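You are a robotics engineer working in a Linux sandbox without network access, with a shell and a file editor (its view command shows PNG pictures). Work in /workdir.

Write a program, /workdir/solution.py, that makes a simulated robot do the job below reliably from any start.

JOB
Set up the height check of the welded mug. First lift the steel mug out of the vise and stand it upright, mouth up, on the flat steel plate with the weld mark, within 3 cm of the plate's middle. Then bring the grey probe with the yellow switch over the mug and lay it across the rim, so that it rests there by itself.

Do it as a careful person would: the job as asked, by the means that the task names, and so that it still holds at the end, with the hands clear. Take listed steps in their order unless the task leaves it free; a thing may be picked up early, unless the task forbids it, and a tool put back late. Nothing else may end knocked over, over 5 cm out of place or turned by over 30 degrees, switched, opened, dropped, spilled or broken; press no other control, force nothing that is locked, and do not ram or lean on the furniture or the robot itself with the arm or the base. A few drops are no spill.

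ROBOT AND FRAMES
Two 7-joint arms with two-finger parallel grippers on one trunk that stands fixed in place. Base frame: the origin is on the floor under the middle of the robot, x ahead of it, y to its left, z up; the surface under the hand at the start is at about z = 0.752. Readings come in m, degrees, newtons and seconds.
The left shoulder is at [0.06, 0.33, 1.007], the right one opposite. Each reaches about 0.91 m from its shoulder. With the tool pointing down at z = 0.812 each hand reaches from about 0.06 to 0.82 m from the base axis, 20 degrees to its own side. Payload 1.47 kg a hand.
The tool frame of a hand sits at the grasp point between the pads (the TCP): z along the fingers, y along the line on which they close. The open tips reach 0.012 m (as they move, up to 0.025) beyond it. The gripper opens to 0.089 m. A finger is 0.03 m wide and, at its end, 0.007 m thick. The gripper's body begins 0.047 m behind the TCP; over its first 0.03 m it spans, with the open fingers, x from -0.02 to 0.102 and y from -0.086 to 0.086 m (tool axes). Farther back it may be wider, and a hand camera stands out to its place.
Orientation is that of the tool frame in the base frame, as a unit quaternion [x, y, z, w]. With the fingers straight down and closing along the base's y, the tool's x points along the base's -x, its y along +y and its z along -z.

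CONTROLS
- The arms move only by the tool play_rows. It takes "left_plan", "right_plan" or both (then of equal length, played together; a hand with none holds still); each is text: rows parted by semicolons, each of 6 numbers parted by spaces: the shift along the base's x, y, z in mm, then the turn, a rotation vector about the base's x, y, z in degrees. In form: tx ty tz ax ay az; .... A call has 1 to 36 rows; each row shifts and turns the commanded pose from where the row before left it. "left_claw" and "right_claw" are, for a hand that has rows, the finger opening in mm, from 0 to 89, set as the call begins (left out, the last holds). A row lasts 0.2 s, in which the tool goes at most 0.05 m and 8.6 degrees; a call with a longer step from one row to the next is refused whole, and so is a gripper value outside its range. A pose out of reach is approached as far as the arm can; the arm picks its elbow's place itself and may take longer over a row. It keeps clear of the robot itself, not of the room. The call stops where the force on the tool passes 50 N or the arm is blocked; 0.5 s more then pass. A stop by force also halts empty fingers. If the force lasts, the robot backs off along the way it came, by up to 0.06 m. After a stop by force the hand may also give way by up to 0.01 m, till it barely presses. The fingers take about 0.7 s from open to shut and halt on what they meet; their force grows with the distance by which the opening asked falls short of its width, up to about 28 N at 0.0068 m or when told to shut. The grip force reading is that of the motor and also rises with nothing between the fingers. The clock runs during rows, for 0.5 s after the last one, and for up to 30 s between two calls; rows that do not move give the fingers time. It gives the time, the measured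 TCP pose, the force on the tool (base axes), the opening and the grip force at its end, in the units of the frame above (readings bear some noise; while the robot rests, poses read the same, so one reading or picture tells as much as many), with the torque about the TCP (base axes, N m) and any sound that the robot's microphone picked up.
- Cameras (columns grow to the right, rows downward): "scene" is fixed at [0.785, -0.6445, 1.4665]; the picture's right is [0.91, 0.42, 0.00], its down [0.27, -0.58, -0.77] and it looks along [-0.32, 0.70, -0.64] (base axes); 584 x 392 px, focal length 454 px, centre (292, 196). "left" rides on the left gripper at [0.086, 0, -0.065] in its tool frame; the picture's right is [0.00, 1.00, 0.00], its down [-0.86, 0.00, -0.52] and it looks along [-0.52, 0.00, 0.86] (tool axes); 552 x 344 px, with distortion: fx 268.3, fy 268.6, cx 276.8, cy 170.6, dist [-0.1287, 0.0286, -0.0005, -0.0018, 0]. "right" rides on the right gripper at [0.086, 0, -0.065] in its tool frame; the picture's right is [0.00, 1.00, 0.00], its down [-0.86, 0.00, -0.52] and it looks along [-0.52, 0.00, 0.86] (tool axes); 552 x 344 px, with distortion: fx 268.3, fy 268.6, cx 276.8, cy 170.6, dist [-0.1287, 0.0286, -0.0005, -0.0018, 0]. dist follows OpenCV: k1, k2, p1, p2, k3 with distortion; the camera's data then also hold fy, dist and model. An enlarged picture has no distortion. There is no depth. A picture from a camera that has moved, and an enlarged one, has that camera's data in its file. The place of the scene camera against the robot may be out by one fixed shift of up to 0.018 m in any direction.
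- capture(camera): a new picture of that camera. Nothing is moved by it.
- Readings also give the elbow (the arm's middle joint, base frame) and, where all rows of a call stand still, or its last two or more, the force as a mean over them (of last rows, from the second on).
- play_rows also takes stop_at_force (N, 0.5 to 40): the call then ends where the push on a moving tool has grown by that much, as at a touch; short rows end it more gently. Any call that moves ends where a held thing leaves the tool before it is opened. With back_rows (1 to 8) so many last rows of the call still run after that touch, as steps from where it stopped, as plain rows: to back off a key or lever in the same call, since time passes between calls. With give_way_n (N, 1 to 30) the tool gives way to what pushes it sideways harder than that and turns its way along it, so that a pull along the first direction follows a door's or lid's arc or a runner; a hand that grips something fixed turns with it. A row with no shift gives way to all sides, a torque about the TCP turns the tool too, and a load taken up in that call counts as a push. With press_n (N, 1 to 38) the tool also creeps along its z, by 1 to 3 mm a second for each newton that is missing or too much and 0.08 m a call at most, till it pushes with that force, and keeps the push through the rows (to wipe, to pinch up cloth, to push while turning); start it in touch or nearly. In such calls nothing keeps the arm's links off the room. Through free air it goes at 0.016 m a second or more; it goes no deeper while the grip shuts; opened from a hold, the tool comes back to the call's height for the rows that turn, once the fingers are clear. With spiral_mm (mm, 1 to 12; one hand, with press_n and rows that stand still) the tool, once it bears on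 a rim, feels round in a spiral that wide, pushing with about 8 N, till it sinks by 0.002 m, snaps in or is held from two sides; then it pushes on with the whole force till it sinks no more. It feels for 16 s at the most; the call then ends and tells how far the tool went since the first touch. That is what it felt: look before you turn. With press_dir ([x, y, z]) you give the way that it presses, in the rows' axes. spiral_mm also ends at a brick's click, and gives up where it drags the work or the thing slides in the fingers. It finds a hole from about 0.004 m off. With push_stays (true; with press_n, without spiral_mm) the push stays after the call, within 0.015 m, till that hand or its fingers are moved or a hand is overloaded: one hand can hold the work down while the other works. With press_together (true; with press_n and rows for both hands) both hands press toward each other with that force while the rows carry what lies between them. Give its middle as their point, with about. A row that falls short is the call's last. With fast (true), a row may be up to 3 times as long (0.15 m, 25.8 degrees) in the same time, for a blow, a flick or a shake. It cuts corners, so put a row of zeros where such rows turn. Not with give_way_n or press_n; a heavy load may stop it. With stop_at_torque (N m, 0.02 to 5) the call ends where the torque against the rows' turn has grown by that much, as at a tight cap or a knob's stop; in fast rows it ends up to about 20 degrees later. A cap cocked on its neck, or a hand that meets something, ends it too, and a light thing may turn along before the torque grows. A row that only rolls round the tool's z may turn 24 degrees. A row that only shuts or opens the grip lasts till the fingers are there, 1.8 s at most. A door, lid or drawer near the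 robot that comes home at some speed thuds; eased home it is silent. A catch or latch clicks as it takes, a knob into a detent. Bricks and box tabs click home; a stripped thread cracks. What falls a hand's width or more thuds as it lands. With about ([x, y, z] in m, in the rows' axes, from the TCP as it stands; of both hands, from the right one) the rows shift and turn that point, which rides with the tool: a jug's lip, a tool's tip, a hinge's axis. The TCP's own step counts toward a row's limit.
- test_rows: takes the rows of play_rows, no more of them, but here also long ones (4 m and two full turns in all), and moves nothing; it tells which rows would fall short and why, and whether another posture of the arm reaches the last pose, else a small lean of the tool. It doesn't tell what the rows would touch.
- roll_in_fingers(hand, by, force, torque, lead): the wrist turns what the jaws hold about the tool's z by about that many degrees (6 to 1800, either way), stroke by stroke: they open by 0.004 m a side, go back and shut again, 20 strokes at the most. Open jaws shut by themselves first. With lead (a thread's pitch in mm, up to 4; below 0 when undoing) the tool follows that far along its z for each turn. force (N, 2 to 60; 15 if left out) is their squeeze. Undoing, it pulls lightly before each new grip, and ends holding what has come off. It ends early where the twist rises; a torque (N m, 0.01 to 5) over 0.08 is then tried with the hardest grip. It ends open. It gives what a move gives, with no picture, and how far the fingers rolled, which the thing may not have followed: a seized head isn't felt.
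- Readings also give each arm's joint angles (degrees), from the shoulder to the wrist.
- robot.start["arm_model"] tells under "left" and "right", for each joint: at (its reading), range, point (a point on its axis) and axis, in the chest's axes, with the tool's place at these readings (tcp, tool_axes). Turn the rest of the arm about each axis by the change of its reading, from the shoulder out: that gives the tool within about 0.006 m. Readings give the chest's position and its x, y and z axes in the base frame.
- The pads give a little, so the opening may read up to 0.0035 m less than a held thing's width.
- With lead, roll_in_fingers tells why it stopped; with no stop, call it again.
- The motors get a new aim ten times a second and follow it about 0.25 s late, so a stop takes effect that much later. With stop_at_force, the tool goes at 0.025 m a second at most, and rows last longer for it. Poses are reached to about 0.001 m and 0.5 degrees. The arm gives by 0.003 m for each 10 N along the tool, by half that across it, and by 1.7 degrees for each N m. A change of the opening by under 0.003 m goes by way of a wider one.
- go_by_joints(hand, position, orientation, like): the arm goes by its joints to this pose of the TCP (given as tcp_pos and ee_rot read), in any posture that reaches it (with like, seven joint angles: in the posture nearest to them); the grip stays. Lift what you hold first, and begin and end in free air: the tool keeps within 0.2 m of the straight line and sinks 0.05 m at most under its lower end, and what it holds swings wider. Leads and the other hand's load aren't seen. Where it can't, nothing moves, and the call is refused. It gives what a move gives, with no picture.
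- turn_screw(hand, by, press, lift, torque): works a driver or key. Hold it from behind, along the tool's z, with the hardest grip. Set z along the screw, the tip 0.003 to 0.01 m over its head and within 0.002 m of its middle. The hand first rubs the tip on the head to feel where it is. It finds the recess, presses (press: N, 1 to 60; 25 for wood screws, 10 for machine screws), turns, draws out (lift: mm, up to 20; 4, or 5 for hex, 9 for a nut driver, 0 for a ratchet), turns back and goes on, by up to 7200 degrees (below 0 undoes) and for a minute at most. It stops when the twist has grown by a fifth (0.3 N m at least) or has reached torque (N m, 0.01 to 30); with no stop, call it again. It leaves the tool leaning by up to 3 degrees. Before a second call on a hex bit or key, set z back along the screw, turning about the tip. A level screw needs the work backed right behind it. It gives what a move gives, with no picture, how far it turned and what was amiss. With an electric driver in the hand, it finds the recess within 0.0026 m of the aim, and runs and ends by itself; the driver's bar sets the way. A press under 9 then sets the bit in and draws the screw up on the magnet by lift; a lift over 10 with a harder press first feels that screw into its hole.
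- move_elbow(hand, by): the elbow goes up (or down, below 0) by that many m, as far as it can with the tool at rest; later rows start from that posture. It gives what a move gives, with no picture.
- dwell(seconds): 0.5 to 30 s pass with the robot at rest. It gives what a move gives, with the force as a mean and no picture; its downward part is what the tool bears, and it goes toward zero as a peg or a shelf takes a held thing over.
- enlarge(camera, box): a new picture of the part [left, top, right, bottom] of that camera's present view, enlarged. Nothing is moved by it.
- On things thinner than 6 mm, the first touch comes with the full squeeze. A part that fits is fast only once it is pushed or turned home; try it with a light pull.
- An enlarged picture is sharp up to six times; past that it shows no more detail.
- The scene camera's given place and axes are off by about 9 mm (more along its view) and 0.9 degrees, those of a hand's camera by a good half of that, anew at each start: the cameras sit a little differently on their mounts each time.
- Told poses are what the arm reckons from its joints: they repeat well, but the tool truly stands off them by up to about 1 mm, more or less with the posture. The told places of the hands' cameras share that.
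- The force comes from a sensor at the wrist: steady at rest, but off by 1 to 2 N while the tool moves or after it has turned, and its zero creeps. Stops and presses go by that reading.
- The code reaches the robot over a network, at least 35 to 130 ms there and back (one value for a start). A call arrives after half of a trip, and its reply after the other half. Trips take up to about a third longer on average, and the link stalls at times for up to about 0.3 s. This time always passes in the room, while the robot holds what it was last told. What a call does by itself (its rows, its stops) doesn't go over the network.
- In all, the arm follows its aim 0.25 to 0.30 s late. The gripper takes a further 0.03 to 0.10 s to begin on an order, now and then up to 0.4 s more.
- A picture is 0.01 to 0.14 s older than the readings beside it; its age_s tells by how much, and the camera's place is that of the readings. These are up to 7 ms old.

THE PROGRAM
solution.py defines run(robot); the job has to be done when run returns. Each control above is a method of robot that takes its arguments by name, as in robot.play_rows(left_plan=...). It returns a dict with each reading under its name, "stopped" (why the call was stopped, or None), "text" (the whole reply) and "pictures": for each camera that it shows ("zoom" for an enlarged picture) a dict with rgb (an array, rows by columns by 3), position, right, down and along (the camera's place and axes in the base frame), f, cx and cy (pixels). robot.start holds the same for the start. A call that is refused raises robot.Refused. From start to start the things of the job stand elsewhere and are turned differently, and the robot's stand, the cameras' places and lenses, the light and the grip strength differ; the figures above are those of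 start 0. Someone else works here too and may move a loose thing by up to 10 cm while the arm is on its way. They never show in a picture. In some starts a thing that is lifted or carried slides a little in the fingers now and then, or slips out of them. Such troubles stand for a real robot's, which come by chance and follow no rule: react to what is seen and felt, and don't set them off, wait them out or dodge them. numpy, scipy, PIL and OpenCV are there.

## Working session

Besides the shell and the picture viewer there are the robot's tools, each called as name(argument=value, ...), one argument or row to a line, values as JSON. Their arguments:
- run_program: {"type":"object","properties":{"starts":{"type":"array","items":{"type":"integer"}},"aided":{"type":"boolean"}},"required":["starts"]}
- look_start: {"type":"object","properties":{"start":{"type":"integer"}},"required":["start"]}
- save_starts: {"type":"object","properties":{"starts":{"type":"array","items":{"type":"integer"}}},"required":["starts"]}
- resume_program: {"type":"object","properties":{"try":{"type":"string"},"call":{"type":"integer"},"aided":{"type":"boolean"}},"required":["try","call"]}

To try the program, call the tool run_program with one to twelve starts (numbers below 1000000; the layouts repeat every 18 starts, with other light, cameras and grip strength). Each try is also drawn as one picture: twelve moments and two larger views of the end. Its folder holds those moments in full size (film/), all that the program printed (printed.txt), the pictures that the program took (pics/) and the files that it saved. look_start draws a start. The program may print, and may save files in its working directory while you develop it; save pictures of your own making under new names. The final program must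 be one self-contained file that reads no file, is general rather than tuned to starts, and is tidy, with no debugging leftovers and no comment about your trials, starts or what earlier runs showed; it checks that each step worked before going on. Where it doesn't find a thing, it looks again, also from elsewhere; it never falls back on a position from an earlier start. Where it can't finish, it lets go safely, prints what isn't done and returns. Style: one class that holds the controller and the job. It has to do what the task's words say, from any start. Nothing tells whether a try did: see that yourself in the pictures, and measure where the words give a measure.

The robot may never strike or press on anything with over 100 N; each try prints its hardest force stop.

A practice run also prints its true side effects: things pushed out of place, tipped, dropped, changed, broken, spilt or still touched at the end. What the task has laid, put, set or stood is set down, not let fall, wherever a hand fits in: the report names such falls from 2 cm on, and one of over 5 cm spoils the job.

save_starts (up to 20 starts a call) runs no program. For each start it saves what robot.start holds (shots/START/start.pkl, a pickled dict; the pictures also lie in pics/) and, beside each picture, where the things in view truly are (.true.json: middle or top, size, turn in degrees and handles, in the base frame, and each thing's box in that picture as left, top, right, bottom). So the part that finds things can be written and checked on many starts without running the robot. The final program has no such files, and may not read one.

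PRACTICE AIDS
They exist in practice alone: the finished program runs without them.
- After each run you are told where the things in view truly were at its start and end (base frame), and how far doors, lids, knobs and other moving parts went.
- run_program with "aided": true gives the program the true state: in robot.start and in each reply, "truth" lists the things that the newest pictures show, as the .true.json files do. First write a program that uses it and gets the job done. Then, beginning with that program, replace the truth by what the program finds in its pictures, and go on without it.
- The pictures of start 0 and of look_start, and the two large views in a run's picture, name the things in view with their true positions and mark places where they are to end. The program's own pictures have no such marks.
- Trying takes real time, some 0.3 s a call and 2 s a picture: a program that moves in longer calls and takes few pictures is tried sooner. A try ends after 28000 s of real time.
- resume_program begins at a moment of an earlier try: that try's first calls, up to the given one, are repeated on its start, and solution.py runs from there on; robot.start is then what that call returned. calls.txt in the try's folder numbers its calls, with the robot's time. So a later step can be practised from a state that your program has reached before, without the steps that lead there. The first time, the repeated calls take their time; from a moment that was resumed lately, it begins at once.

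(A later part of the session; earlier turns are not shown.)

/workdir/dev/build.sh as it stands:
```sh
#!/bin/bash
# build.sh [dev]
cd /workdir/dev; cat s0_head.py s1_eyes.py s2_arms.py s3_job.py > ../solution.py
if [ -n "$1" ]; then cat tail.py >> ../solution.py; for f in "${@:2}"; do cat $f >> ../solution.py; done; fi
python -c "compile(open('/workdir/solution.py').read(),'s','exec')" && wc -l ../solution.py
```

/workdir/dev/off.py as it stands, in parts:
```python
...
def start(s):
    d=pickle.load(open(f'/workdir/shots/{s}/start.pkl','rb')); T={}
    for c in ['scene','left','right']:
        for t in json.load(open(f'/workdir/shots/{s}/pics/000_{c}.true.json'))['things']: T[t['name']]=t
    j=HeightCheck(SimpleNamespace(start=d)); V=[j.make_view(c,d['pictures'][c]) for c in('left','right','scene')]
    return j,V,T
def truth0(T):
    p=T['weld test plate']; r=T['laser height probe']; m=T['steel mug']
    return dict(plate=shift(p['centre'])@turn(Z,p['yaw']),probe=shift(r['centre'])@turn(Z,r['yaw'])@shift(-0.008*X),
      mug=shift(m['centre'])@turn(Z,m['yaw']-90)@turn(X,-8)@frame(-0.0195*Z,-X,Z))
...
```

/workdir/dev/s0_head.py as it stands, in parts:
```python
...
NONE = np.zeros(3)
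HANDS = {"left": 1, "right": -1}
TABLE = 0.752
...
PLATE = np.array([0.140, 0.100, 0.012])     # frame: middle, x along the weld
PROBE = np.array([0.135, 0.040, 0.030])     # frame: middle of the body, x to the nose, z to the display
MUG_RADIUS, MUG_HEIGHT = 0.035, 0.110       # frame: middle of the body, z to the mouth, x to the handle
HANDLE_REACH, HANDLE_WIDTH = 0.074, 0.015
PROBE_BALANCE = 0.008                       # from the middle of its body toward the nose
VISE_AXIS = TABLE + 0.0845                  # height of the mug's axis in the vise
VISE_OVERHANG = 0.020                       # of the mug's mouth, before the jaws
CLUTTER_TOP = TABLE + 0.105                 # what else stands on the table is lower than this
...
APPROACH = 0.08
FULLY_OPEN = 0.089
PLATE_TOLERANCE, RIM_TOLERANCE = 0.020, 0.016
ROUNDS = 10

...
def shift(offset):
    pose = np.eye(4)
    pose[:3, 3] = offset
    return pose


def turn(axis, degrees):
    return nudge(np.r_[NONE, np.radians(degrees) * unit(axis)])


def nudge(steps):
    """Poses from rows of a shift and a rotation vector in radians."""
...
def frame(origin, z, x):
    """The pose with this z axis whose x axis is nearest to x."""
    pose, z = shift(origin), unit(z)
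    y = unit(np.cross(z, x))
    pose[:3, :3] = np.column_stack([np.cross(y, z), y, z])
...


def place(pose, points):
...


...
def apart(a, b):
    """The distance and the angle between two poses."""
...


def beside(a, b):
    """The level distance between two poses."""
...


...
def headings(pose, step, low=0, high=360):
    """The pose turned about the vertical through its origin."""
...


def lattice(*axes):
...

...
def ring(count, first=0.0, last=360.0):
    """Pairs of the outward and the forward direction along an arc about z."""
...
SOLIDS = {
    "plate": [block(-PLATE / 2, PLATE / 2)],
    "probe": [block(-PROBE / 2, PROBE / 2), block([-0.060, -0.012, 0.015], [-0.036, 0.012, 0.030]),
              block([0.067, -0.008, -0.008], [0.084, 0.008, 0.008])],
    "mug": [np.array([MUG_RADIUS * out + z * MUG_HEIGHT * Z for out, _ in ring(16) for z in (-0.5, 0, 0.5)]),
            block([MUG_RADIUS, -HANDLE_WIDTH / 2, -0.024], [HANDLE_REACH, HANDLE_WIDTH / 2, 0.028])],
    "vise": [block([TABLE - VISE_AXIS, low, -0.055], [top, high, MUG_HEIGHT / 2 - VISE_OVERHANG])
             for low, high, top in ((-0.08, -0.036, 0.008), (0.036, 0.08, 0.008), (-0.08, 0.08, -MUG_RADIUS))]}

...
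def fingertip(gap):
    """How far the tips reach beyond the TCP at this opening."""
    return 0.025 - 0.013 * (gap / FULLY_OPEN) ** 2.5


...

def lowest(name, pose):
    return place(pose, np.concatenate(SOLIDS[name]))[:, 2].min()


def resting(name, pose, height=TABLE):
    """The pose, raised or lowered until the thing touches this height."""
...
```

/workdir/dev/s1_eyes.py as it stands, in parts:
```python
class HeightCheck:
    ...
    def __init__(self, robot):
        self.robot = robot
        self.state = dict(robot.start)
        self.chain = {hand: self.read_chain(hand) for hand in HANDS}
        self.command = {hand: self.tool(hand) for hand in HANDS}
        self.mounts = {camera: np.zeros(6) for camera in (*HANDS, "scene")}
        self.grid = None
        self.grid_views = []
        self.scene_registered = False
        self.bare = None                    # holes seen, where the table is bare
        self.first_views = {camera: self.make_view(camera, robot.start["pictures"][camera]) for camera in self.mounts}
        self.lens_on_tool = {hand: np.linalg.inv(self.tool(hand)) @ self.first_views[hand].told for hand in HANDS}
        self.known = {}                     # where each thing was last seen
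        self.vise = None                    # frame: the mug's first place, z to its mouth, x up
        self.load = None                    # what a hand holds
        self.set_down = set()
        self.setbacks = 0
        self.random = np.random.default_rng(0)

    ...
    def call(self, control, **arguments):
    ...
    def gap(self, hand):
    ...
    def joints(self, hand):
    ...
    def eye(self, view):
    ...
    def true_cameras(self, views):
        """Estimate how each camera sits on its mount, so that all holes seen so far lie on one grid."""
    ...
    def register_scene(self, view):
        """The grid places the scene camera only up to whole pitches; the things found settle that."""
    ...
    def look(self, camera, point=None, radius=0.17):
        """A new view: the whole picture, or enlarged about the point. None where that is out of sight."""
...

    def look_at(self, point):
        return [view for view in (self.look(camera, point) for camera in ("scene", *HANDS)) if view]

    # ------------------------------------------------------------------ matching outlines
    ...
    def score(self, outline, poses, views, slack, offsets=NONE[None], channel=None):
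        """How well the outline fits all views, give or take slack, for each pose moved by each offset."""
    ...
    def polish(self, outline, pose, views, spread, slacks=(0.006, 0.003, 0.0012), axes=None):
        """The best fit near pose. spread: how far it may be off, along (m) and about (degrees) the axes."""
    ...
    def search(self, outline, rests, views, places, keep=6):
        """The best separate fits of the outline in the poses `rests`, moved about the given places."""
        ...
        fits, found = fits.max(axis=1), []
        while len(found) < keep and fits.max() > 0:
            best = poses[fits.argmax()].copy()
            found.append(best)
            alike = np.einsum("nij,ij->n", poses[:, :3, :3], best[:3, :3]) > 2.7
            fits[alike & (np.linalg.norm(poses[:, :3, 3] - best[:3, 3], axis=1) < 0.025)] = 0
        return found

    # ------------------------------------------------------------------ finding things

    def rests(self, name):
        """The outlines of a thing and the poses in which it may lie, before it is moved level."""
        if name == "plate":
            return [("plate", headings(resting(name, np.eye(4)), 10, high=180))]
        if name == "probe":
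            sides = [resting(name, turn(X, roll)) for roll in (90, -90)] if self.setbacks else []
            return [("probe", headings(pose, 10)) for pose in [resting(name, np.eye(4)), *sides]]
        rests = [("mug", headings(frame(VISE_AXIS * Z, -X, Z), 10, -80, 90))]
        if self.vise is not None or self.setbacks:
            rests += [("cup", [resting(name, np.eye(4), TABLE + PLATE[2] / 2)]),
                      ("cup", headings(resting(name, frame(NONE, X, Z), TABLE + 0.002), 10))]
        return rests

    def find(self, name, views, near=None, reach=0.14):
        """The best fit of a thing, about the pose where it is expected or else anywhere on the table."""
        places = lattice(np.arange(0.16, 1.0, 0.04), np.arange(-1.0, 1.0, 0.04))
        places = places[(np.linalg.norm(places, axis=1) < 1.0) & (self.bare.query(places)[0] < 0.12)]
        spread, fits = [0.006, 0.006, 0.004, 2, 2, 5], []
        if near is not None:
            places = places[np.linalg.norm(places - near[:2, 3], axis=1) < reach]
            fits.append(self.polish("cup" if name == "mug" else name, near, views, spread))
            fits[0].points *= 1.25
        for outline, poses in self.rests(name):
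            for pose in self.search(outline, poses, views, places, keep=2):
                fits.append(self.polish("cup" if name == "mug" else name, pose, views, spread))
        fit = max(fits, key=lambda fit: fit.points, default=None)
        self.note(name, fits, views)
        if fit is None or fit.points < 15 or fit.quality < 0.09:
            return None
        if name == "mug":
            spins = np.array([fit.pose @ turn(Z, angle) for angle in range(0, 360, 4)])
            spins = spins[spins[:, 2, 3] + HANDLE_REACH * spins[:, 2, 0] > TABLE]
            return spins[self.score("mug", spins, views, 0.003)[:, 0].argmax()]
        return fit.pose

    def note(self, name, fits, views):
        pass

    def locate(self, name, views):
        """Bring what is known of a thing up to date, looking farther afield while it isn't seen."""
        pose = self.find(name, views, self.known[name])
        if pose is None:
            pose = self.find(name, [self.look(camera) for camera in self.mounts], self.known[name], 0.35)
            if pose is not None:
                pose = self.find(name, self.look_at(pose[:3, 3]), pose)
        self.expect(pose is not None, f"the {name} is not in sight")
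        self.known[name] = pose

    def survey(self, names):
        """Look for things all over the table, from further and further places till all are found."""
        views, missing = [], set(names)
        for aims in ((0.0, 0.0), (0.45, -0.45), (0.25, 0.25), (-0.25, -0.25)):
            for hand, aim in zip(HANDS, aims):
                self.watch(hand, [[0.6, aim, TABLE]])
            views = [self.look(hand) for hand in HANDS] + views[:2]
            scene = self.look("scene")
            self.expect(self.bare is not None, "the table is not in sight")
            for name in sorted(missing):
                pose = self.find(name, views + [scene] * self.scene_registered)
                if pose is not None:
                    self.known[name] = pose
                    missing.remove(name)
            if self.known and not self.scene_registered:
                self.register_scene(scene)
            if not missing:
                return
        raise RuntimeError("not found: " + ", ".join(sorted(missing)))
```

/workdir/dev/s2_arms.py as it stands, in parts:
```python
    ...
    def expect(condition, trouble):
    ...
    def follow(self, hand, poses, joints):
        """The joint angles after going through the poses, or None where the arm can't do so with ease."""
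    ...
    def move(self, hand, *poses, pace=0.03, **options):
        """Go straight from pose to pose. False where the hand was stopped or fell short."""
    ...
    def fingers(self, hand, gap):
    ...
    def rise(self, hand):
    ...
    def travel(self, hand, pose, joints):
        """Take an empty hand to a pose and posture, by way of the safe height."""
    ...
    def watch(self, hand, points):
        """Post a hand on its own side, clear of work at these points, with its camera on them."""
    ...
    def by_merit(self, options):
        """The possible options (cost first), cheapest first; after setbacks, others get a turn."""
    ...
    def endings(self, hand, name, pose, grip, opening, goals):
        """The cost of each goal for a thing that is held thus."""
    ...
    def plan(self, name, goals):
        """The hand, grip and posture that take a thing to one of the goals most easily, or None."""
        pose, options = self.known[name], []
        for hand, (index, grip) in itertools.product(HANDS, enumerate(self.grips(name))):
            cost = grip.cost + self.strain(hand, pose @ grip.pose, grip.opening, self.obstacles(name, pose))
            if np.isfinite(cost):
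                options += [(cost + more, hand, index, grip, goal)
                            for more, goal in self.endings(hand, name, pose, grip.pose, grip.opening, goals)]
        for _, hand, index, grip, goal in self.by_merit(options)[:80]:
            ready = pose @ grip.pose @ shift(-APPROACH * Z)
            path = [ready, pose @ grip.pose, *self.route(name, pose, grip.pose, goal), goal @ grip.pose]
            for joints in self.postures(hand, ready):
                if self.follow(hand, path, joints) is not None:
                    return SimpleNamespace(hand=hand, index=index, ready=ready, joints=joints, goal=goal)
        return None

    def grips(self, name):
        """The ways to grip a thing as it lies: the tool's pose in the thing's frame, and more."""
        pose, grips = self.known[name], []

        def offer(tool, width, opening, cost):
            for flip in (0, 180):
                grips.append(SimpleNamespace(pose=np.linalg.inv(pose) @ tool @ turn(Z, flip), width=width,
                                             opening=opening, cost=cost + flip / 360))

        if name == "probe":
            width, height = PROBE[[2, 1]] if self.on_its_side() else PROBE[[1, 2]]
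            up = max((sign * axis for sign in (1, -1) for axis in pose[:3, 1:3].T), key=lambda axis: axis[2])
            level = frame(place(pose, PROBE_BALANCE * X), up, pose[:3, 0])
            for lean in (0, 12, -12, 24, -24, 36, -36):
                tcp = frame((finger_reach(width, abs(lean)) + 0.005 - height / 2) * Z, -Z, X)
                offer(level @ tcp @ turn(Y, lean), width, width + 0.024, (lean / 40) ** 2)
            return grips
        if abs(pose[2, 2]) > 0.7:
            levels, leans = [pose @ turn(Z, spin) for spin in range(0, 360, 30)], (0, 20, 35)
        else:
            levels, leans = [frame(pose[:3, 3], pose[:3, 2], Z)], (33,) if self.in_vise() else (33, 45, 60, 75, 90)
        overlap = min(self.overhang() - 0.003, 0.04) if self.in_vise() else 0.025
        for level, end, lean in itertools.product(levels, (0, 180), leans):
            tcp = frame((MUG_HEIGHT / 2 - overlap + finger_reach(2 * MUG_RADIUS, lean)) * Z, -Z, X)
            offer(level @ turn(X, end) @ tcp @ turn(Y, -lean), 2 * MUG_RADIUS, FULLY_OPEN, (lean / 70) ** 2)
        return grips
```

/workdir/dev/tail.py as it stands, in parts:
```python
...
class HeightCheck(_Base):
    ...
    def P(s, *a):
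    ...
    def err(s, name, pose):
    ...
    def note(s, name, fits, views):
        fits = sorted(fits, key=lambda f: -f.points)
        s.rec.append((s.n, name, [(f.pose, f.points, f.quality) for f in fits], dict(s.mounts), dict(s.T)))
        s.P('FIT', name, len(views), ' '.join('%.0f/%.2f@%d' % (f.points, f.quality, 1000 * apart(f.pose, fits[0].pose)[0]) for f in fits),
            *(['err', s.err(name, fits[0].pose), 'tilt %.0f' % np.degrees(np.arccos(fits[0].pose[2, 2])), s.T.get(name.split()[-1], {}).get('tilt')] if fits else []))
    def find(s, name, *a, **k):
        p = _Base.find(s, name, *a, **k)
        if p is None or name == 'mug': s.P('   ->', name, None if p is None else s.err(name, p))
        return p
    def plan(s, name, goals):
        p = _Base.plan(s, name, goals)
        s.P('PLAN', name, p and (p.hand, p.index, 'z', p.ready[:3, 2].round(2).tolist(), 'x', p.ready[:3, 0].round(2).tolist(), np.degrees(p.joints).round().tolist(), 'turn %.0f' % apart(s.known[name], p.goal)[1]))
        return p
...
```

resume_program(
  try="009_start0",
  call=44,
  aided=true,
)

```text
start 0: the program ran to its end; ended at 291 s after 162 calls; force stops 0; side effects: none; picture: runs/011_start0/film.png
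truly, at the start (base frame, m): steel mug middle [0.786, -0.089, 0.856], turned 90.0 degrees; weld test plate middle [0.474, -0.21, 0.758], turned 41.0 degrees; laser height probe middle [0.746, 0.07, 0.767], turned 0.0 degrees; clear spatter guard middle [0.722, -0.319, 0.787], turned -96.0 degrees
truly, at the end (base frame, m): steel mug middle [0.495, -0.214, 0.819], turned -13.0 degrees; weld test plate middle [0.474, -0.21, 0.758], turned 41.0 degrees; laser height probe middle [0.746, 0.076, 0.767], turned -3.0 degrees; probe switch middle [0.69, 0.079, 0.789], turned to 0.0 degrees (shut 0.0, open 60.0); pendant stop button middle [0.81, 0.221, 0.836], slid to 0.0 (shut 0.0, open 0.006); pendant enabling button middle [0.755, 0.245, 0.796], slid to -0.0 (shut 0.0, open 0.003); machine vise middle [0.795, -0.149, 0.798], turned -90.0 degrees; vise jaw middle [0.795, -0.155, 0.822], slid to 0.0 (shut -0.07, open 0.036); RUN key middle [0.738, 0.334, 0.812], slid to -0.0 (shut 0.0, open 0.002); pendant mode switch middle [0.901, 0.288, 0.826], turned to 0.0 degrees (shut 0.0, open 60.0); teach pendant middle [0.756, 0.388, 0.785], turned -142.0 degrees; SPEED key middle [0.761, 0.352, 0.812], slid to -0.0 (shut 0.0, open 0.002); HOLD key middle [0.721, 0.356, 0.812], slid to -0.0 (shut 0.0, open 0.002); RESET key middle [0.784, 0.37, 0.812], slid to -0.0 (shut 0.0, open 0.002); REC key middle [0.744, 0.374, 0.812], slid to -0.0 (shut 0.0, open 0.002); GAS key middle [0.703, 0.379, 0.812], slid to -0.0 (shut 0.0, open 0.002)
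truly, parts that move: probe switch turns from 0 (shut) to 60 (open) degrees: 0 at the start, 0 to 0 on the way, 0 at the end; pendant stop button slides from 0 (shut) to 6 (open) mm: 0 at the start, 0 to 0 on the way, 0 at the end; pendant enabling button slides from 0 (shut) to 3 (open) mm: -0 at the start, -0 to -0 on the way, -0 at the end; vise jaw slides from -70 (shut) to 36 (open) mm: 0 at the start, 0 to 0 on the way, 0 at the end; RUN key slides from 0 (shut) to 2 (open) mm: -0 at the start, -0 to -0 on the way, -0 at the end; HOLD key slides from 0 (shut) to 2 (open) mm: -0 at the start, -0 to -0 on the way, -0 at the end; SPEED key slides from 0 (shut) to 2 (open) mm: -0 at the start, -0 to -0 on the way, -0 at the end; pendant mode switch turns from 0 (shut) to 60 (open) degrees: 0 at the start, 0 to 0 on the way, 0 at the end
36 0.7835 0 Fz 1.6 0.04 | 0 0 0.04 | 0 0 0.04 | 1 0 0.04
36 0.7835 3 Fz 0.0 0.0408 | 0 2 0.0404 | 1 2 0.0404 | 0 2 0.0404
20 0.7835 0 Fz -0.2 0.04 | 1 0 0.04 | 0 0 0.04 | 1 0 0.04
20 0.7835 3 Fz 0.1 0.0408 | 0 1 0.0408 | 0 1 0.0408 | 1 1 0.0408
36 0.788 0 Fz 0.9 0.04 | 1 0 0.04 | 0 0 0.04 | 0 0 0.04
20 0.788 0 Fz 0.0 0.04 | 0 0 0.04 | -1 0 0.04 | -1 0 0.04
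36 0.7835 0 Fz 0.1 0.04 | 0 0 0.04 | 0 0 0.04 | 0 0 0.04
36 0.7835 3 Fz 2.2 0.0408 | -1 1 0.0404 | -1 1 0.0404 | 0 1 0.0404
20 0.7835 0 Fz -0.2 0.04 | 0 0 0.04 | 0 0 0.04 | -1 0 0.04
20 0.7835 3 Fz -0.2 0.0408 | -1 1 0.0408 | -1 3 0.04 | -1 3 0.04
36 0.788 0 Fz 0.1 0.04 | 1 0 0.04 | 1 0 0.04 | -29 0 0.0
20 0.788 0 Fz 0.0 0.04 | 0 0 0.04 | 0 0 0.04 | 0 0 0.04
36 0.7835 0 Fz 0.0 0.04 | -2 0 0.04 | -2 0 0.04 | -1 0 0.04
36 0.7835 3 Fz 0.0 0.0404 | -1 2 0.0404 | 0 2 0.0404 | 0 2 0.0404
20 0.7835 0 Fz 0.7 0.04 | -1 0 0.04 | -1 0 0.04 | -1 0 0.04
20 0.7835 3 Fz 0.6 0.0408 | -1 1 0.0408 | -2 1 0.0408 | -2 1 0.0408
36 0.788 0 Fz 0.7 0.04 | -1 0 0.04 | -1 0 0.04 | -1 0 0.04
20 0.788 0 Fz 0.0 0.04 | -1 0 0.04 | -1 0 0.04 | -1 0 0.04
```

resume_program(
  try="009_start10",
  call=44,
  aided=true,
)

```text
start 10: the program ran to its end; ended at 286 s after 163 calls; force stops 0; side effects: none; picture: runs/012_start10/film.png
truly, at the start (base frame, m): steel mug middle [0.786, -0.089, 0.856], turned 90.0 degrees; weld test plate middle [0.477, 0.077, 0.758], turned -54.0 degrees; laser height probe middle [0.746, 0.07, 0.767], turned 0.0 degrees; clear spatter guard middle [0.722, -0.319, 0.787], turned -96.0 degrees
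truly, at the end (base frame, m): steel mug middle [0.487, 0.06, 0.819], turned -60.0 degrees; weld test plate middle [0.477, 0.077, 0.758], turned -54.0 degrees; laser height probe middle [0.748, 0.068, 0.767], turned -1.0 degrees; probe switch middle [0.692, 0.07, 0.789], turned to 0.0 degrees (shut 0.0, open 60.0); pendant stop button middle [0.81, 0.221, 0.836], slid to 0.0 (shut 0.0, open 0.006); pendant enabling button middle [0.755, 0.245, 0.796], slid to -0.0 (shut 0.0, open 0.003); machine vise middle [0.795, -0.149, 0.798], turned -90.0 degrees; vise jaw middle [0.795, -0.155, 0.822], slid to 0.0 (shut -0.07, open 0.036); RUN key middle [0.738, 0.334, 0.812], slid to -0.0 (shut 0.0, open 0.002); teach pendant middle [0.756, 0.388, 0.785], turned -142.0 degrees; SPEED key middle [0.761, 0.352, 0.812], slid to -0.0 (shut 0.0, open 0.002); HOLD key middle [0.721, 0.356, 0.812], slid to -0.0 (shut 0.0, open 0.002); RESET key middle [0.784, 0.37, 0.812], slid to -0.0 (shut 0.0, open 0.002); REC key middle [0.744, 0.374, 0.812], slid to -0.0 (shut 0.0, open 0.002); GAS key middle [0.703, 0.379, 0.812], slid to -0.0 (shut 0.0, open 0.002); X plus key middle [0.767, 0.392, 0.812], slid to -0.0 (shut 0.0, open 0.002)
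truly, parts that move: vise jaw slides from -70 (shut) to 36 (open) mm: 0 at the start, 0 to 0 on the way, 0 at the end; probe switch turns from 0 (shut) to 60 (open) degrees: 0 at the start, 0 to 0 on the way, 0 at the end; vise screw turns from 0 (shut) to 360 (open) degrees: 0 at the start, 0 to 0 on the way, 0 at the end; pendant stop button slides from 0 (shut) to 6 (open) mm: 0 at the start, 0 to 0 on the way, 0 at the end; pendant enabling button slides from 0 (shut) to 3 (open) mm: -0 at the start, -0 to -0 on the way, -0 at the end; RUN key slides from 0 (shut) to 2 (open) mm: -0 at the start, -0 to -0 on the way, -0 at the end; pendant mode switch turns from 0 (shut) to 60 (open) degrees: 0 at the start, 0 to 0 on the way, 0 at the end; SPEED key slides from 0 (shut) to 2 (open) mm: -0 at the start, -0 to -0 on the way, -0 at the end
36 0.7835 0 Fz 0.0 0.04 | 1 0 0.04 | 1 0 0.04 | 1 0 0.04
36 0.7835 3 Fz -0.1 0.04 | 1 2 0.04 | 0 2 0.04 | 1 2 0.04
20 0.7835 0 Fz 0.4 0.04 | -1 0 0.04 | 0 0 0.04 | 0 0 0.04
20 0.7835 3 Fz 0.2 0.04 | 0 2 0.04 | 0 2 0.04 | 0 2 0.04
36 0.788 0 Fz 0.0 0.04 | 0 0 0.04 | -1 0 0.04 | 0 0 0.04
20 0.788 0 Fz -0.3 0.04 | -1 0 0.04 | 0 0 0.04 | 0 0 0.04
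36 0.7835 0 Fz 0.0 0.04 | 0 0 0.04 | 0 0 0.04 | -1 0 0.04
36 0.7835 3 Fz 0.8 0.04 | 0 2 0.04 | 0 2 0.04 | 0 2 0.04
20 0.7835 0 Fz 0.5 0.04 | 0 0 0.04 | 0 0 0.04 | 0 0 0.04
20 0.7835 3 Fz 0.2 0.04 | 1 2 0.04 | 1 2 0.04 | 1 2 0.04
36 0.788 0 Fz 0.6 0.04 | 1 0 0.04 | 0 0 0.04 | 0 0 0.04
20 0.788 0 Fz 0.1 0.04 | 0 0 0.04 | 0 0 0.04 | 0 0 0.04
36 0.7835 0 Fz 0.9 0.04 | 0 0 0.04 | 0 0 0.04 | 0 0 0.04
36 0.7835 3 Fz 2.3 0.04 | -1 3 0.04 | 0 3 0.04 | 0 3 0.04
20 0.7835 0 Fz -0.1 0.04 | -1 0 0.04 | 0 0 0.04 | 0 0 0.04
20 0.7835 3 Fz 0.1 0.04 | 0 1 0.04 | 0 1 0.04 | 1 1 0.04
36 0.788 0 Fz 0.5 0.04 | 0 0 0.04 | -1 0 0.04 | -1 0 0.04
20 0.788 0 Fz -0.3 0.04 | 0 0 0.04 | 0 0 0.04 | 0 0 0.04
```

```bash
cd /workdir
cd dev; python - <<'EOF'
h=open('s0_head.py').read()
h=h.replace('(gap / FULLY_OPEN) ** 2.5','(gap / FULLY_OPEN) ** 3')
h=h.replace('''VISE_AXIS = TABLE + 0.0845 ''','''PLATE_TOP = TABLE + PLATE[2]
RIM = PLATE_TOP + MUG_HEIGHT
VISE_TOP = TABLE + 0.092
VISE_AXIS = TABLE + 0.0845 ''').replace('ROUNDS = 10','ROUNDS = 16')
h=h.replace('''-0.036, 0.008), (0.036, 0.08, 0.008), (-0.08, 0.08, -MUG_RADIUS))]}''','''-0.036, VISE_TOP - VISE_AXIS), (0.036, 0.08, VISE_TOP - VISE_AXIS),
                                    (-0.08, 0.08, -MUG_RADIUS))]}''')
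h=h.replace('''def lowest(name, pose):
    return place(pose, np.concatenate(SOLIDS[name]))[:, 2].min()
''','''def lowest(name, pose):
    """The height of the lowest point of a thing's body."""
    return place(pose, SOLIDS[name][0])[:, 2].min()
''')
h=h.rstrip('\n')+'''


def usual_rests(name):
    """The poses in which a thing lies flat, wherever on the table that may be."""
    if name == "plate":
        return [headings(resting(name, np.eye(4)), 10, high=180)]
    if name == "probe":
        return [headings(resting(name, turn(X, roll), TABLE + 0.003), 10) for roll in (0, 90, -90)]
    return [headings(frame(VISE_AXIS * Z, -X, Z), 10, -80, 90), [resting(name, np.eye(4), TABLE + 0.006)],
            headings(resting(name, frame(NONE, X, Z), TABLE + 0.003), 10)]


def odd_rests(name):
    """The poses in which a fallen thing may lean on something or lie on the vise."""
    if name == "probe":
        turns = [turn(Y, pitch) @ turn(X, roll) for roll in (0, 90, 180, -90) for pitch in (0, 15, -15, 35, -35, 65, -65)]
        level = turns[::7]
    else:
        turns = [turn(Y, pitch) for pitch in range(-165, -10, 15)]
        level = [frame(NONE, -X, Z)]
    raised = [resting(name, pose, height) for pose in level for height in (VISE_AXIS - MUG_RADIUS, VISE_TOP)]
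    return [sum((headings(pose, 15) for pose in poses), []) for poses in ([resting(name, pose) for pose in turns], raised)]


def levelled(name, pose):
    """The pose made exactly level on the surface that the thing rests on, or None if it doesn't."""
    if name == "mug" and abs(pose[2, 2]) < 0.7:
        pose = frame(pose[:3, 3], pose[:3, 2], Z)
    axis = np.abs(pose[2, :3]).argmax()
    up = pose[:3, axis] * np.sign(pose[2, axis])
    if up[2] < np.cos(np.radians(4.5)):
        return None
    pose = shift(pose[:3, 3]) @ nudge(np.r_[NONE, np.cross(up, Z)]) @ shift(-pose[:3, 3]) @ pose
    surfaces = [TABLE] if name == "plate" else [TABLE, PLATE_TOP, VISE_AXIS - MUG_RADIUS, VISE_TOP, RIM]
    height = min(surfaces, key=lambda height: abs(height - lowest(name, pose)))
    return resting(name, pose, height) if abs(height - lowest(name, pose)) < 0.006 else None


'''
open('s0_head.py','w').write(h)

e=open('s1_eyes.py').read()
e=e[:e.index('    # ------------------------------------------------------------------ finding things')]
e=e.replace('''    def look_at(self, point):
        return [view for view in (self.look(camera, point) for camera in ("scene", *HANDS)) if view]
''','''    def look_at(self, point=None):
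        cameras = ("scene", *HANDS) if self.scene_registered else HANDS
        return [view for view in (self.look(camera, point) for camera in cameras) if view]
''')
e+='''    # ------------------------------------------------------------------ finding things

    def fits(self, name, rests, views, places, keep):
        outline = "cup" if name == "mug" else name
        spread = [0.006, 0.006, 0.002, 0, 0, 5] if name == "plate" else [0.006, 0.006, 0.005, 4, 4, 5]
        return [self.polish(outline, pose, views, spread)
                for poses in rests for pose in (poses if places is None else self.search(outline, poses, views, places, keep))]

    def places(self, near=None, reach=None):
        """Spots on the table, all that the arms may reach or those about a pose."""
        spots = lattice(np.arange(0.16, 1.0, 0.04), np.arange(-1.0, 1.0, 0.04))
        spots = spots[(np.linalg.norm(spots, axis=1) < 1.05) & (self.bare.query(spots)[0] < 0.13)]
        return spots if near is None else spots[np.linalg.norm(spots - near[:2, 3], axis=1) < reach]

    def find(self, name, views, near, reach=0.14):
        """The best fit of a thing in close views of the place where it is expected, or None."""
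        expected = self.fits(name, [[near]], views, None, 1)[0]
        expected.points *= 1.25
        fits = [expected] + self.fits(name, usual_rests(name), views, self.places(near, reach), 2)
        if name in self.fallen and max(fit.quality for fit in fits) < 0.24:
            fits += self.fits(name, odd_rests(name), views, self.places(near, reach), 4)
        fit = max(fits, key=lambda fit: fit.points)
        self.note(name, fits, views)
        if fit.points < 18 or fit.quality < (0.10 if fit is expected and name in self.known else 0.15):
            return None
        level = levelled(name, fit.pose)
        if level is not None:
            fit.pose = self.polish("cup" if name == "mug" else name, level, views, [0.003, 0.003, 0, 0, 0, 2]).pose
        if name == "mug":
            spins = np.array([fit.pose @ turn(Z, angle) for angle in range(0, 360, 4)])
            spins = spins[spins[:, 2, 3] + HANDLE_REACH * spins[:, 2, 0] > TABLE]
            fit.pose = spins[self.score("mug", spins, views, 0.003)[:, 0].argmax()]
        return fit

    def note(self, name, fits, views):
        pass

    def seek(self, name, views, near=None):
        """Search whole pictures for a thing, and look closely at the likeliest places."""
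        guesses = self.fits(name, usual_rests(name), views, self.places(near, 0.4), 3)
        self.note("seek " + name, guesses, views)
        tried, found = [], []
        for guess in sorted(guesses, key=lambda fit: -fit.points):
            if len(tried) < 3 and all(beside(guess.pose, pose) > 0.06 for pose in tried):
                tried.append(guess.pose)
                fit = self.find(name, self.look_at(guess.pose[:3, 3]), guess.pose, 0.08)
                found += [fit] if fit else []
                if fit and fit.quality > 0.22:
                    break
        return max(found, key=lambda fit: fit.quality, default=None)

    def locate(self, name, views):
        """Bring what is known of a thing up to date from close views, or seek it nearby."""
        last = self.known[name]
        fit = self.find(name, views, last)
        if not fit:
            del self.known[name]
            fit = self.seek(name, self.look_at(), last)
        self.expect(fit, f"the {name} is not where it was")
        self.known[name] = fit.pose

    def survey(self):
        """Check on the things that are known and seek the others, from new places till all are found."""
        views = [] if self.setbacks else [self.first_views[hand] for hand in HANDS]
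        for aims in ((0.0, 0.0), (0.45, -0.45), (0.25, 0.25), (-0.25, -0.25)):
            for hand, aim in zip(HANDS, aims):
                self.watch(hand, [[0.6, aim, TABLE]])
            views = self.look_at() + views[:2]
            if self.bare is None:
                continue
            for name in ("plate", "probe", "mug"):
                last = self.known.get(name)
                fit = last is not None and self.find(name, self.look_at(last[:3, 3]), last)
                if not fit:
                    self.known.pop(name, None)
                    fit = self.seek(name, views)
                if fit:
                    self.known[name] = fit.pose
                if self.known and not self.scene_registered:
                    views.append(self.look("scene"))
                    self.register_scene(views[-1])
            if len(self.known) == 3:
                return
        raise RuntimeError("not all things are in sight")

'''
e=e.replace('''        self.set_down = set()
''','''        self.set_down = set()               # things that a hand has put where they are
        self.fallen = set()                 # things that have slipped, and may lie askew
''')
open('s1_eyes.py','w').write(e)

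a=open('s2_arms.py').read()
a=a.replace('''        for hand, (index, grip) in itertools.product(HANDS, enumerate(self.grips(name))):''','''        for hand, grip in itertools.product(HANDS, self.grips(name)):''')
a=a.replace('(cost + more, hand, index, grip, goal)','(cost + more, hand, grip, goal)').replace('for _, hand, index, grip, goal in','for _, hand, grip, goal in')
a=a.replace('SimpleNamespace(hand=hand, index=index, ready=ready, joints=joints, goal=goal)','SimpleNamespace(hand=hand, tool=pose @ grip.pose, ready=ready, joints=joints, goal=goal)')
a=a.replace("+ 0.005 - height / 2) * Z, -Z, X)","+ 0.004 - height / 2) * Z, -Z, X)").replace("width + 0.024, (lean / 40) ** 2)","width + 0.024, (lean / 22) ** 2)")
a=a.replace("for lean in (0, 12, -12, 24, -24, 36, -36):","for lean in range(-40, 41, 8):")
a=a.rstrip('\n')+'''

    def grip_near(self, name, tool):
        """The grip that is most like this pose of the tool, or None if the thing no longer lies near it."""
        def unlike(grip):
            distance, angle = apart(tool, self.known[name] @ grip.pose)
            return distance / 0.02 + angle / 25

        grip = min(self.grips(name), key=unlike)
        return grip if unlike(grip) < 1.5 else None

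'''
open('s2_arms.py','w').write(a)
EOF
cat > s3_job.py <<'EOF'
    # ------------------------------------------------------------------ how things stand

    def overhang(self):
        return VISE_OVERHANG + place(np.linalg.inv(self.vise), self.known["mug"][:3, 3])[2]

    def in_vise(self):
        if self.vise is None:
            return False
        mug = np.linalg.inv(self.vise) @ self.known["mug"]
        return np.linalg.norm(mug[:2, 3]) < 0.015 and abs(mug[2, 3]) < 0.06 and mug[2, 2] > 0.95

    def note_vise(self):
        """As long as nothing has moved the mug, it shows where the vise is."""
        mug = self.known["mug"]
        if not self.mug_touched and abs(mug[2, 3] - VISE_AXIS) < 0.015 and abs(mug[2, 2]) < 0.2:
            self.vise = frame(np.r_[mug[:2, 3], VISE_AXIS], mug[:3, 2] * [1, 1, 0], Z)
            self.known["mug"] = frame(self.vise[:3, 3], self.vise[:3, 2], mug[:3, 0])

    def on_its_side(self):
        return abs(self.known["probe"][2, 1]) > 0.7

    def mug_stands(self):
        mug = self.known["mug"]
        return ("mug" in self.set_down and mug[2, 2] > 0.99 and beside(mug, self.known["plate"]) < PLATE_TOLERANCE
                and abs(lowest("mug", mug) - PLATE_TOP) < 0.015)

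    def probe_rests(self):
        probe = self.known["probe"] @ shift(PROBE_BALANCE * X)
        return ("probe" in self.set_down and abs(probe[2, 0]) < 0.1 and abs(lowest("probe", probe) - RIM) < 0.012
                and beside(probe, self.known["mug"]) < RIM_TOLERANCE)

    def probe_in_the_way(self):
        """Whether the probe lies on the mug, or where the mug is to stand."""
        probe, mug = self.known["probe"], self.known["mug"]
        line = place(probe, np.linspace(-0.5, 0.5, 9)[:, None] * PROBE[0] * X)
        on_mug = probe[2, 3] > mug[2, 3] and np.linalg.norm(line[:, :2] - mug[:2, 3], axis=1).min() < MUG_RADIUS
        return on_mug or np.linalg.norm(line[:, :2] - self.known["plate"][:2, 3], axis=1).min() < 0.065

    # ------------------------------------------------------------------ goals

    def on_plate(self):
        return headings(resting("mug", shift(self.known["plate"][:3, 3]), PLATE_TOP), 15)

    def probe_laid(self, spot, height):
        """Level poses of the probe, with the same side up as now, whose balance point is over the spot."""
        roll = 90 * np.round(np.arctan2(*self.known["probe"][2, 1:3]) / np.pi * 2)
        return [resting("probe", pose @ turn(X, roll) @ shift(-PROBE_BALANCE * X), height)
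                for pose in headings(shift(np.r_[spot, 0]), 15)]

    def on_rim(self):
        self.expect(self.mug_stands(), "the mug is no longer in the middle of the plate")
        return self.probe_laid(self.known["mug"][:2, 3], RIM)

    def free_spots(self, name):
        """A few spots of bare table near the plate, with room for this thing and a hand."""
        spots = self.places(self.known["plate"], 0.4)
        around = np.array([radius * out[:2] for out, _ in ring(12) for radius in (0.04, 0.09)])
        room = 0.05 - self.bare.query(spots[:, None] + around)[0].max(axis=1)
        for other in self.known.keys() - {name}:
            room = np.minimum(room, np.linalg.norm(spots - self.known[other][:2, 3], axis=1) - 0.18)
        spots = spots[room > 0]
        return spots[np.argsort(np.abs(np.linalg.norm(spots, axis=1) - 0.55) + 0.2 * np.abs(spots[:, 1]))[:4]]

    def probe_aside(self):
        return [pose for spot in self.free_spots("probe") for pose in self.probe_laid(spot, TABLE)]

    def mug_aside(self):
        """Lying on a free spot with its mouth toward the robot, from where it can be stood up."""
        return [pose @ turn(Z, spin) for spot in self.free_spots("mug") for spin in range(-110, 111, 55)
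                for pose in headings(frame(np.r_[spot, TABLE + MUG_RADIUS], np.r_[-spot, 0], Z), 30, -60, 61)]

    # ------------------------------------------------------------------ handling

    def holds(self):
        return abs(self.gap(self.load.hand) - self.load.width + 0.001) < 0.006

    def pick(self, hand, name, grip):
        """Go in along the fingers and shut them on the thing."""
        tool = self.known[name] @ grip.pose
        self.fingers(hand, grip.opening)
        self.expect(self.move(hand, tool @ shift(-0.06 * Z)), f"the hand didn't get before the {name}")
        self.set_down.discard(name)
        self.mug_touched |= name == "mug"
        if not self.move(hand, tool, stop_at_force=5):
            self.expect(apart(self.tool(hand), tool)[0] < 0.008, f"the fingers met something on the way to the {name}")
            self.move(hand, self.command[hand] @ shift(-0.004 * Z))
        self.fingers(hand, 0)
        self.load = SimpleNamespace(hand=hand, name=name, width=grip.width, opening=grip.opening, home=self.known[name],
                                    grip=np.linalg.inv(self.known[name]) @ self.tool(hand))
        self.expect(self.holds(), f"the fingers missed the {name}")

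    def bear(self, *poses, **options):
        """Move the hand with its load. False where it was stopped or fell short."""
        load = self.load
        arrived = self.move(load.hand, *poses, **options)
        self.known[load.name] = self.tool(load.hand) @ np.linalg.inv(load.grip)
        self.expect(self.holds(), f"the {load.name} slipped out of the fingers")
        return arrived

    def draw_out(self, hand, grip):
        """Draw the mug a little along the jaws, so that the fingers can take a deeper hold of it."""
        self.pick(hand, "mug", grip)
        self.bear(shift((0.042 - self.overhang()) * self.vise[:3, 2]) @ self.command[hand], pace=0.005)
        self.fingers(hand, FULLY_OPEN)
        self.load = None

    def regard_load(self, views):
        """Measure how the load sits in the fingers, where it can slide and swivel."""
        load, tool = self.load, self.tool(self.load.hand)
        fit = self.polish(load.name, self.known[load.name], views, [0.008, 0.001, 0.008, 1, 8, 1], axes=tool)
        self.note("held " + load.name, [fit], views)
        if fit.quality > 0.1:
            load.grip = np.linalg.inv(fit.pose) @ tool
            self.known[load.name] = fit.pose

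    def carry(self, goals):
        """Take the load to above the easiest of the goals, and return that goal."""
        load, hand = self.load, self.load.hand
        options = self.endings(hand, load.name, self.known[load.name], load.grip, load.opening, goals)
        for _, goal in self.by_merit(options)[:12]:
            route = self.route(load.name, self.known[load.name], load.grip, goal)
            if self.follow(hand, [self.command[hand], *route, goal @ load.grip], self.joints(hand)) is not None:
                if self.bear(*route):
                    return goal
        raise RuntimeError(f"no way was found to carry the {load.name} to its place")

    def lower(self, goal):
        """Lower the load to its goal until it touches."""
        load, hand = self.load, self.load.hand
        tool = goal @ load.grip
        self.bear(shift((self.command[hand][2, 3] - tool[2, 3]) * Z) @ tool, pace=0.015)
        touched = not self.bear(shift(-0.012 * Z) @ tool, stop_at_force=3)
        self.expect(touched, f"nothing is under the {load.name}")
        if self.tool(hand)[2, 3] > tool[2, 3] + 0.008:
            self.regard_load(self.look_at(self.known[load.name][:3, 3]))
            self.expect(lowest(load.name, self.known[load.name]) < lowest(load.name, goal) + 0.008,
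                        f"something is in the way of the {load.name}")

    def release(self):
        load, self.load = self.load, None
        self.fingers(load.hand, load.opening)
        self.move(load.hand, self.command[load.hand] @ shift(-APPROACH * Z), pace=0.02)

    def reach_for(self, name, goals):
        """Bring a hand before a thing and look at it again from there. The plan, or None if there is none."""
        for _ in range(4):
            plan = self.plan(name, goals())
            if plan is None:
                return None
            self.watch(next(hand for hand in HANDS if hand != plan.hand), [plan.tool[:3, 3], plan.goal[:3, 3]])
            self.travel(plan.hand, plan.ready, plan.joints)
            self.locate(name, self.look_at(self.known[name][:3, 3]))
            self.note_vise()
            if self.grip_near(name, plan.tool):
                return plan
        raise RuntimeError(f"the {name} doesn't stay in one place")

    def transfer(self, name, goals, base=None):
        """Move a thing to one of its goals, which may be on another thing. False where no way is found."""
        plan = self.reach_for(name, goals)
        if plan is None:
            return False
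        if name == "mug" and self.in_vise() and self.overhang() < 0.035:
            self.draw_out(plan.hand, self.grip_near(name, plan.tool))
        self.pick(plan.hand, name, self.grip_near(name, plan.tool))
        self.bear(self.route(name, self.known[name], self.load.grip, plan.goal)[0], pace=0.012)
        self.regard_load(self.look_at(self.known[name][:3, 3]))
        for _ in range(4):
            goal = self.carry(goals())
            views = self.look_at((goal[:3, 3] + self.known[name][:3, 3]) / 2)
            self.regard_load(views)
            if base:
                self.locate(base, views)
            nearest = min(goals(), key=lambda pose: apart(pose, goal) @ np.array([1, 0.001]))
            if apart(nearest, goal)[0] < 0.02:
                break
        else:
            raise RuntimeError(f"the place for the {name} keeps changing")
        self.lower(nearest)
        self.release()
        self.set_down.add(name)
        self.fallen.discard(name)
        views = self.look_at(self.known[name][:3, 3])
        for thing in dict.fromkeys([name, base, "plate"] if base else [name]):
            self.locate(thing, views)
        return True

    def let_go(self):
        """After a setback: set a load down where it came from, or else where it is, and clear the hands."""
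        if self.load and self.holds():
            try:
                self.lower(self.carry([self.load.home]))
            except (RuntimeError, self.robot.Refused):
                if self.holds():
                    self.move(self.load.hand, shift(-0.2 * Z) @ self.command[self.load.hand], stop_at_force=4)
        if self.load:
            self.fallen.add(self.load.name)
            self.release()
        for hand in HANDS:
            if self.tool(hand)[2, 3] < CLUTTER_TOP + 0.03:
                self.move(hand, self.command[hand] @ shift(-0.05 * Z), pace=0.02)

    # ------------------------------------------------------------------ the job

    def advance(self):
        """Do the step that the state of things calls for."""
        if self.mug_stands():
            moved = self.transfer("probe", self.on_rim, "mug") or self.transfer("probe", self.probe_aside)
        elif self.probe_in_the_way():
            moved = self.transfer("probe", self.probe_aside)
        else:
            moved = self.transfer("mug", self.on_plate, "plate") or self.transfer("mug", self.mug_aside)
        self.expect(moved, "no way was found to take the next step")

    def run(self):
        self.true_cameras(list(self.first_views.values()))
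        self.mug_touched = False
        unsure = True
        for _ in range(ROUNDS):
            try:
                if unsure:
                    self.let_go()
                    self.survey()
                    self.note_vise()
                    unsure = False
                if self.mug_stands() and self.probe_rests():
                    for hand in HANDS:
                        self.rise(hand)
                    print("The mug stands on the plate and the probe lies across its rim.")
                    return
                self.advance()
            except (RuntimeError, self.robot.Refused) as trouble:
                print(f"Setback: {trouble}.")
                self.setbacks += 1
                unsure = True
        self.let_go()
        print("Not done.")


def run(robot):
    HeightCheck(robot).run()
EOF
python - <<'EOF'
t=open('/workdir/dev/tail.py').read()
t=t.replace("s.err(name, p))","s.err(name, p.pose))").replace("(p.hand, p.index, 'z'","(p.hand, 'z'")
t=t.replace("        s.P('FIT', name, len(views), ' '.join('%.0f/%.2f@%d' % (f.points, f.quality, 1000 * apart(f.pose, fits[0].pose)[0]) for f in fits),","        s.P('FIT', name, len(views), ' '.join('%.0f/%.2f@%d' % (f.points, f.quality, 1000 * apart(f.pose, fits[0].pose)[0]) for f in fits[:5]),")
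t=t.replace("        if p is None or name == 'mug': s.P(","        s.P(")
open('/workdir/dev/tail.py','w').write(t)
EOF
cat > drop.py <<'EOF'


_B3 = HeightCheck
class HeightCheck(_B3):
    """dev only: opens the fingers once at a random point of the mug's / probe's way"""
    def bear(s, *poses, **k):
        if not hasattr(s, 'drops'):
            seed = int(abs(s.robot.start['pictures']['scene']['rgb'].astype(int).sum())) % 100000
            r = np.random.default_rng(seed); s.drops = {'mug': r.integers(0, 9), 'probe': r.integers(0, 9)}
        name = s.load.name
        if len(poses) == 9 and name in s.drops:
            n = s.drops.pop(name); h = s.load.hand
            s.move(h, *poses[:n + 1]); s.P('DROP', name, n); print('DROP', name, n)
            s.call('play_rows', **{h + '_plan': '0 0 0 0 0 0', h + '_claw': 1000 * s.load.width + 5})
            s.move(h, shift(0.03 * Z) @ s.command[h]); s.fingers(h, 0)
            poses = [s.command[h]]
        return _B3.bear(s, *poses, **k)
EOF
./build.sh dev drop.py; python - <<'EOF'
import sys; sys.path.insert(0,'/workdir/dev')
from off import *
for n in('plate','probe','mug'):
    print(n,[len(r) for r in usual_rests(n)],[len(r) for r in odd_rests(n)] if n!='plate' else '')
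j,V,T=start(0); j.true_cameras(V); G=truth0(T); j.known=dict(G); j.mug_touched=False; j.note_vise()
print(j.free_spots('probe'),len(j.probe_aside()),len(j.mug_aside()),j.probe_in_the_way())
for n in G:
    t=time.time(); j.fallen={'mug','probe'}; f=j.find(n,V,G[n]); print(n,f.quality,apart(f.pose,G[n]),time.time()-t)
EOF
```

```text
1199 ../solution.py
plate [18] 
probe [36, 36, 36] [672, 192]
mug [17, 1, 36] [264, 48]
[[ 0.56  0.  ]
 [ 0.56 -0.04]
 [ 0.56  0.04]
 [ 0.52  0.  ]] 96 100 False
plate 0.33401822468225234 (np.float64(0.005686306269997885), np.float64(0.052294018640548355)) 2.4542949199676514
probe 0.2972464985732496 (np.float64(0.0062600178393636095), np.float64(0.9806576696941603)) 2.845665693283081
mug 0.2948201102125722 (np.float64(0.003963319663515666), np.float64(0.30340774445880825)) 1.5164802074432373
```

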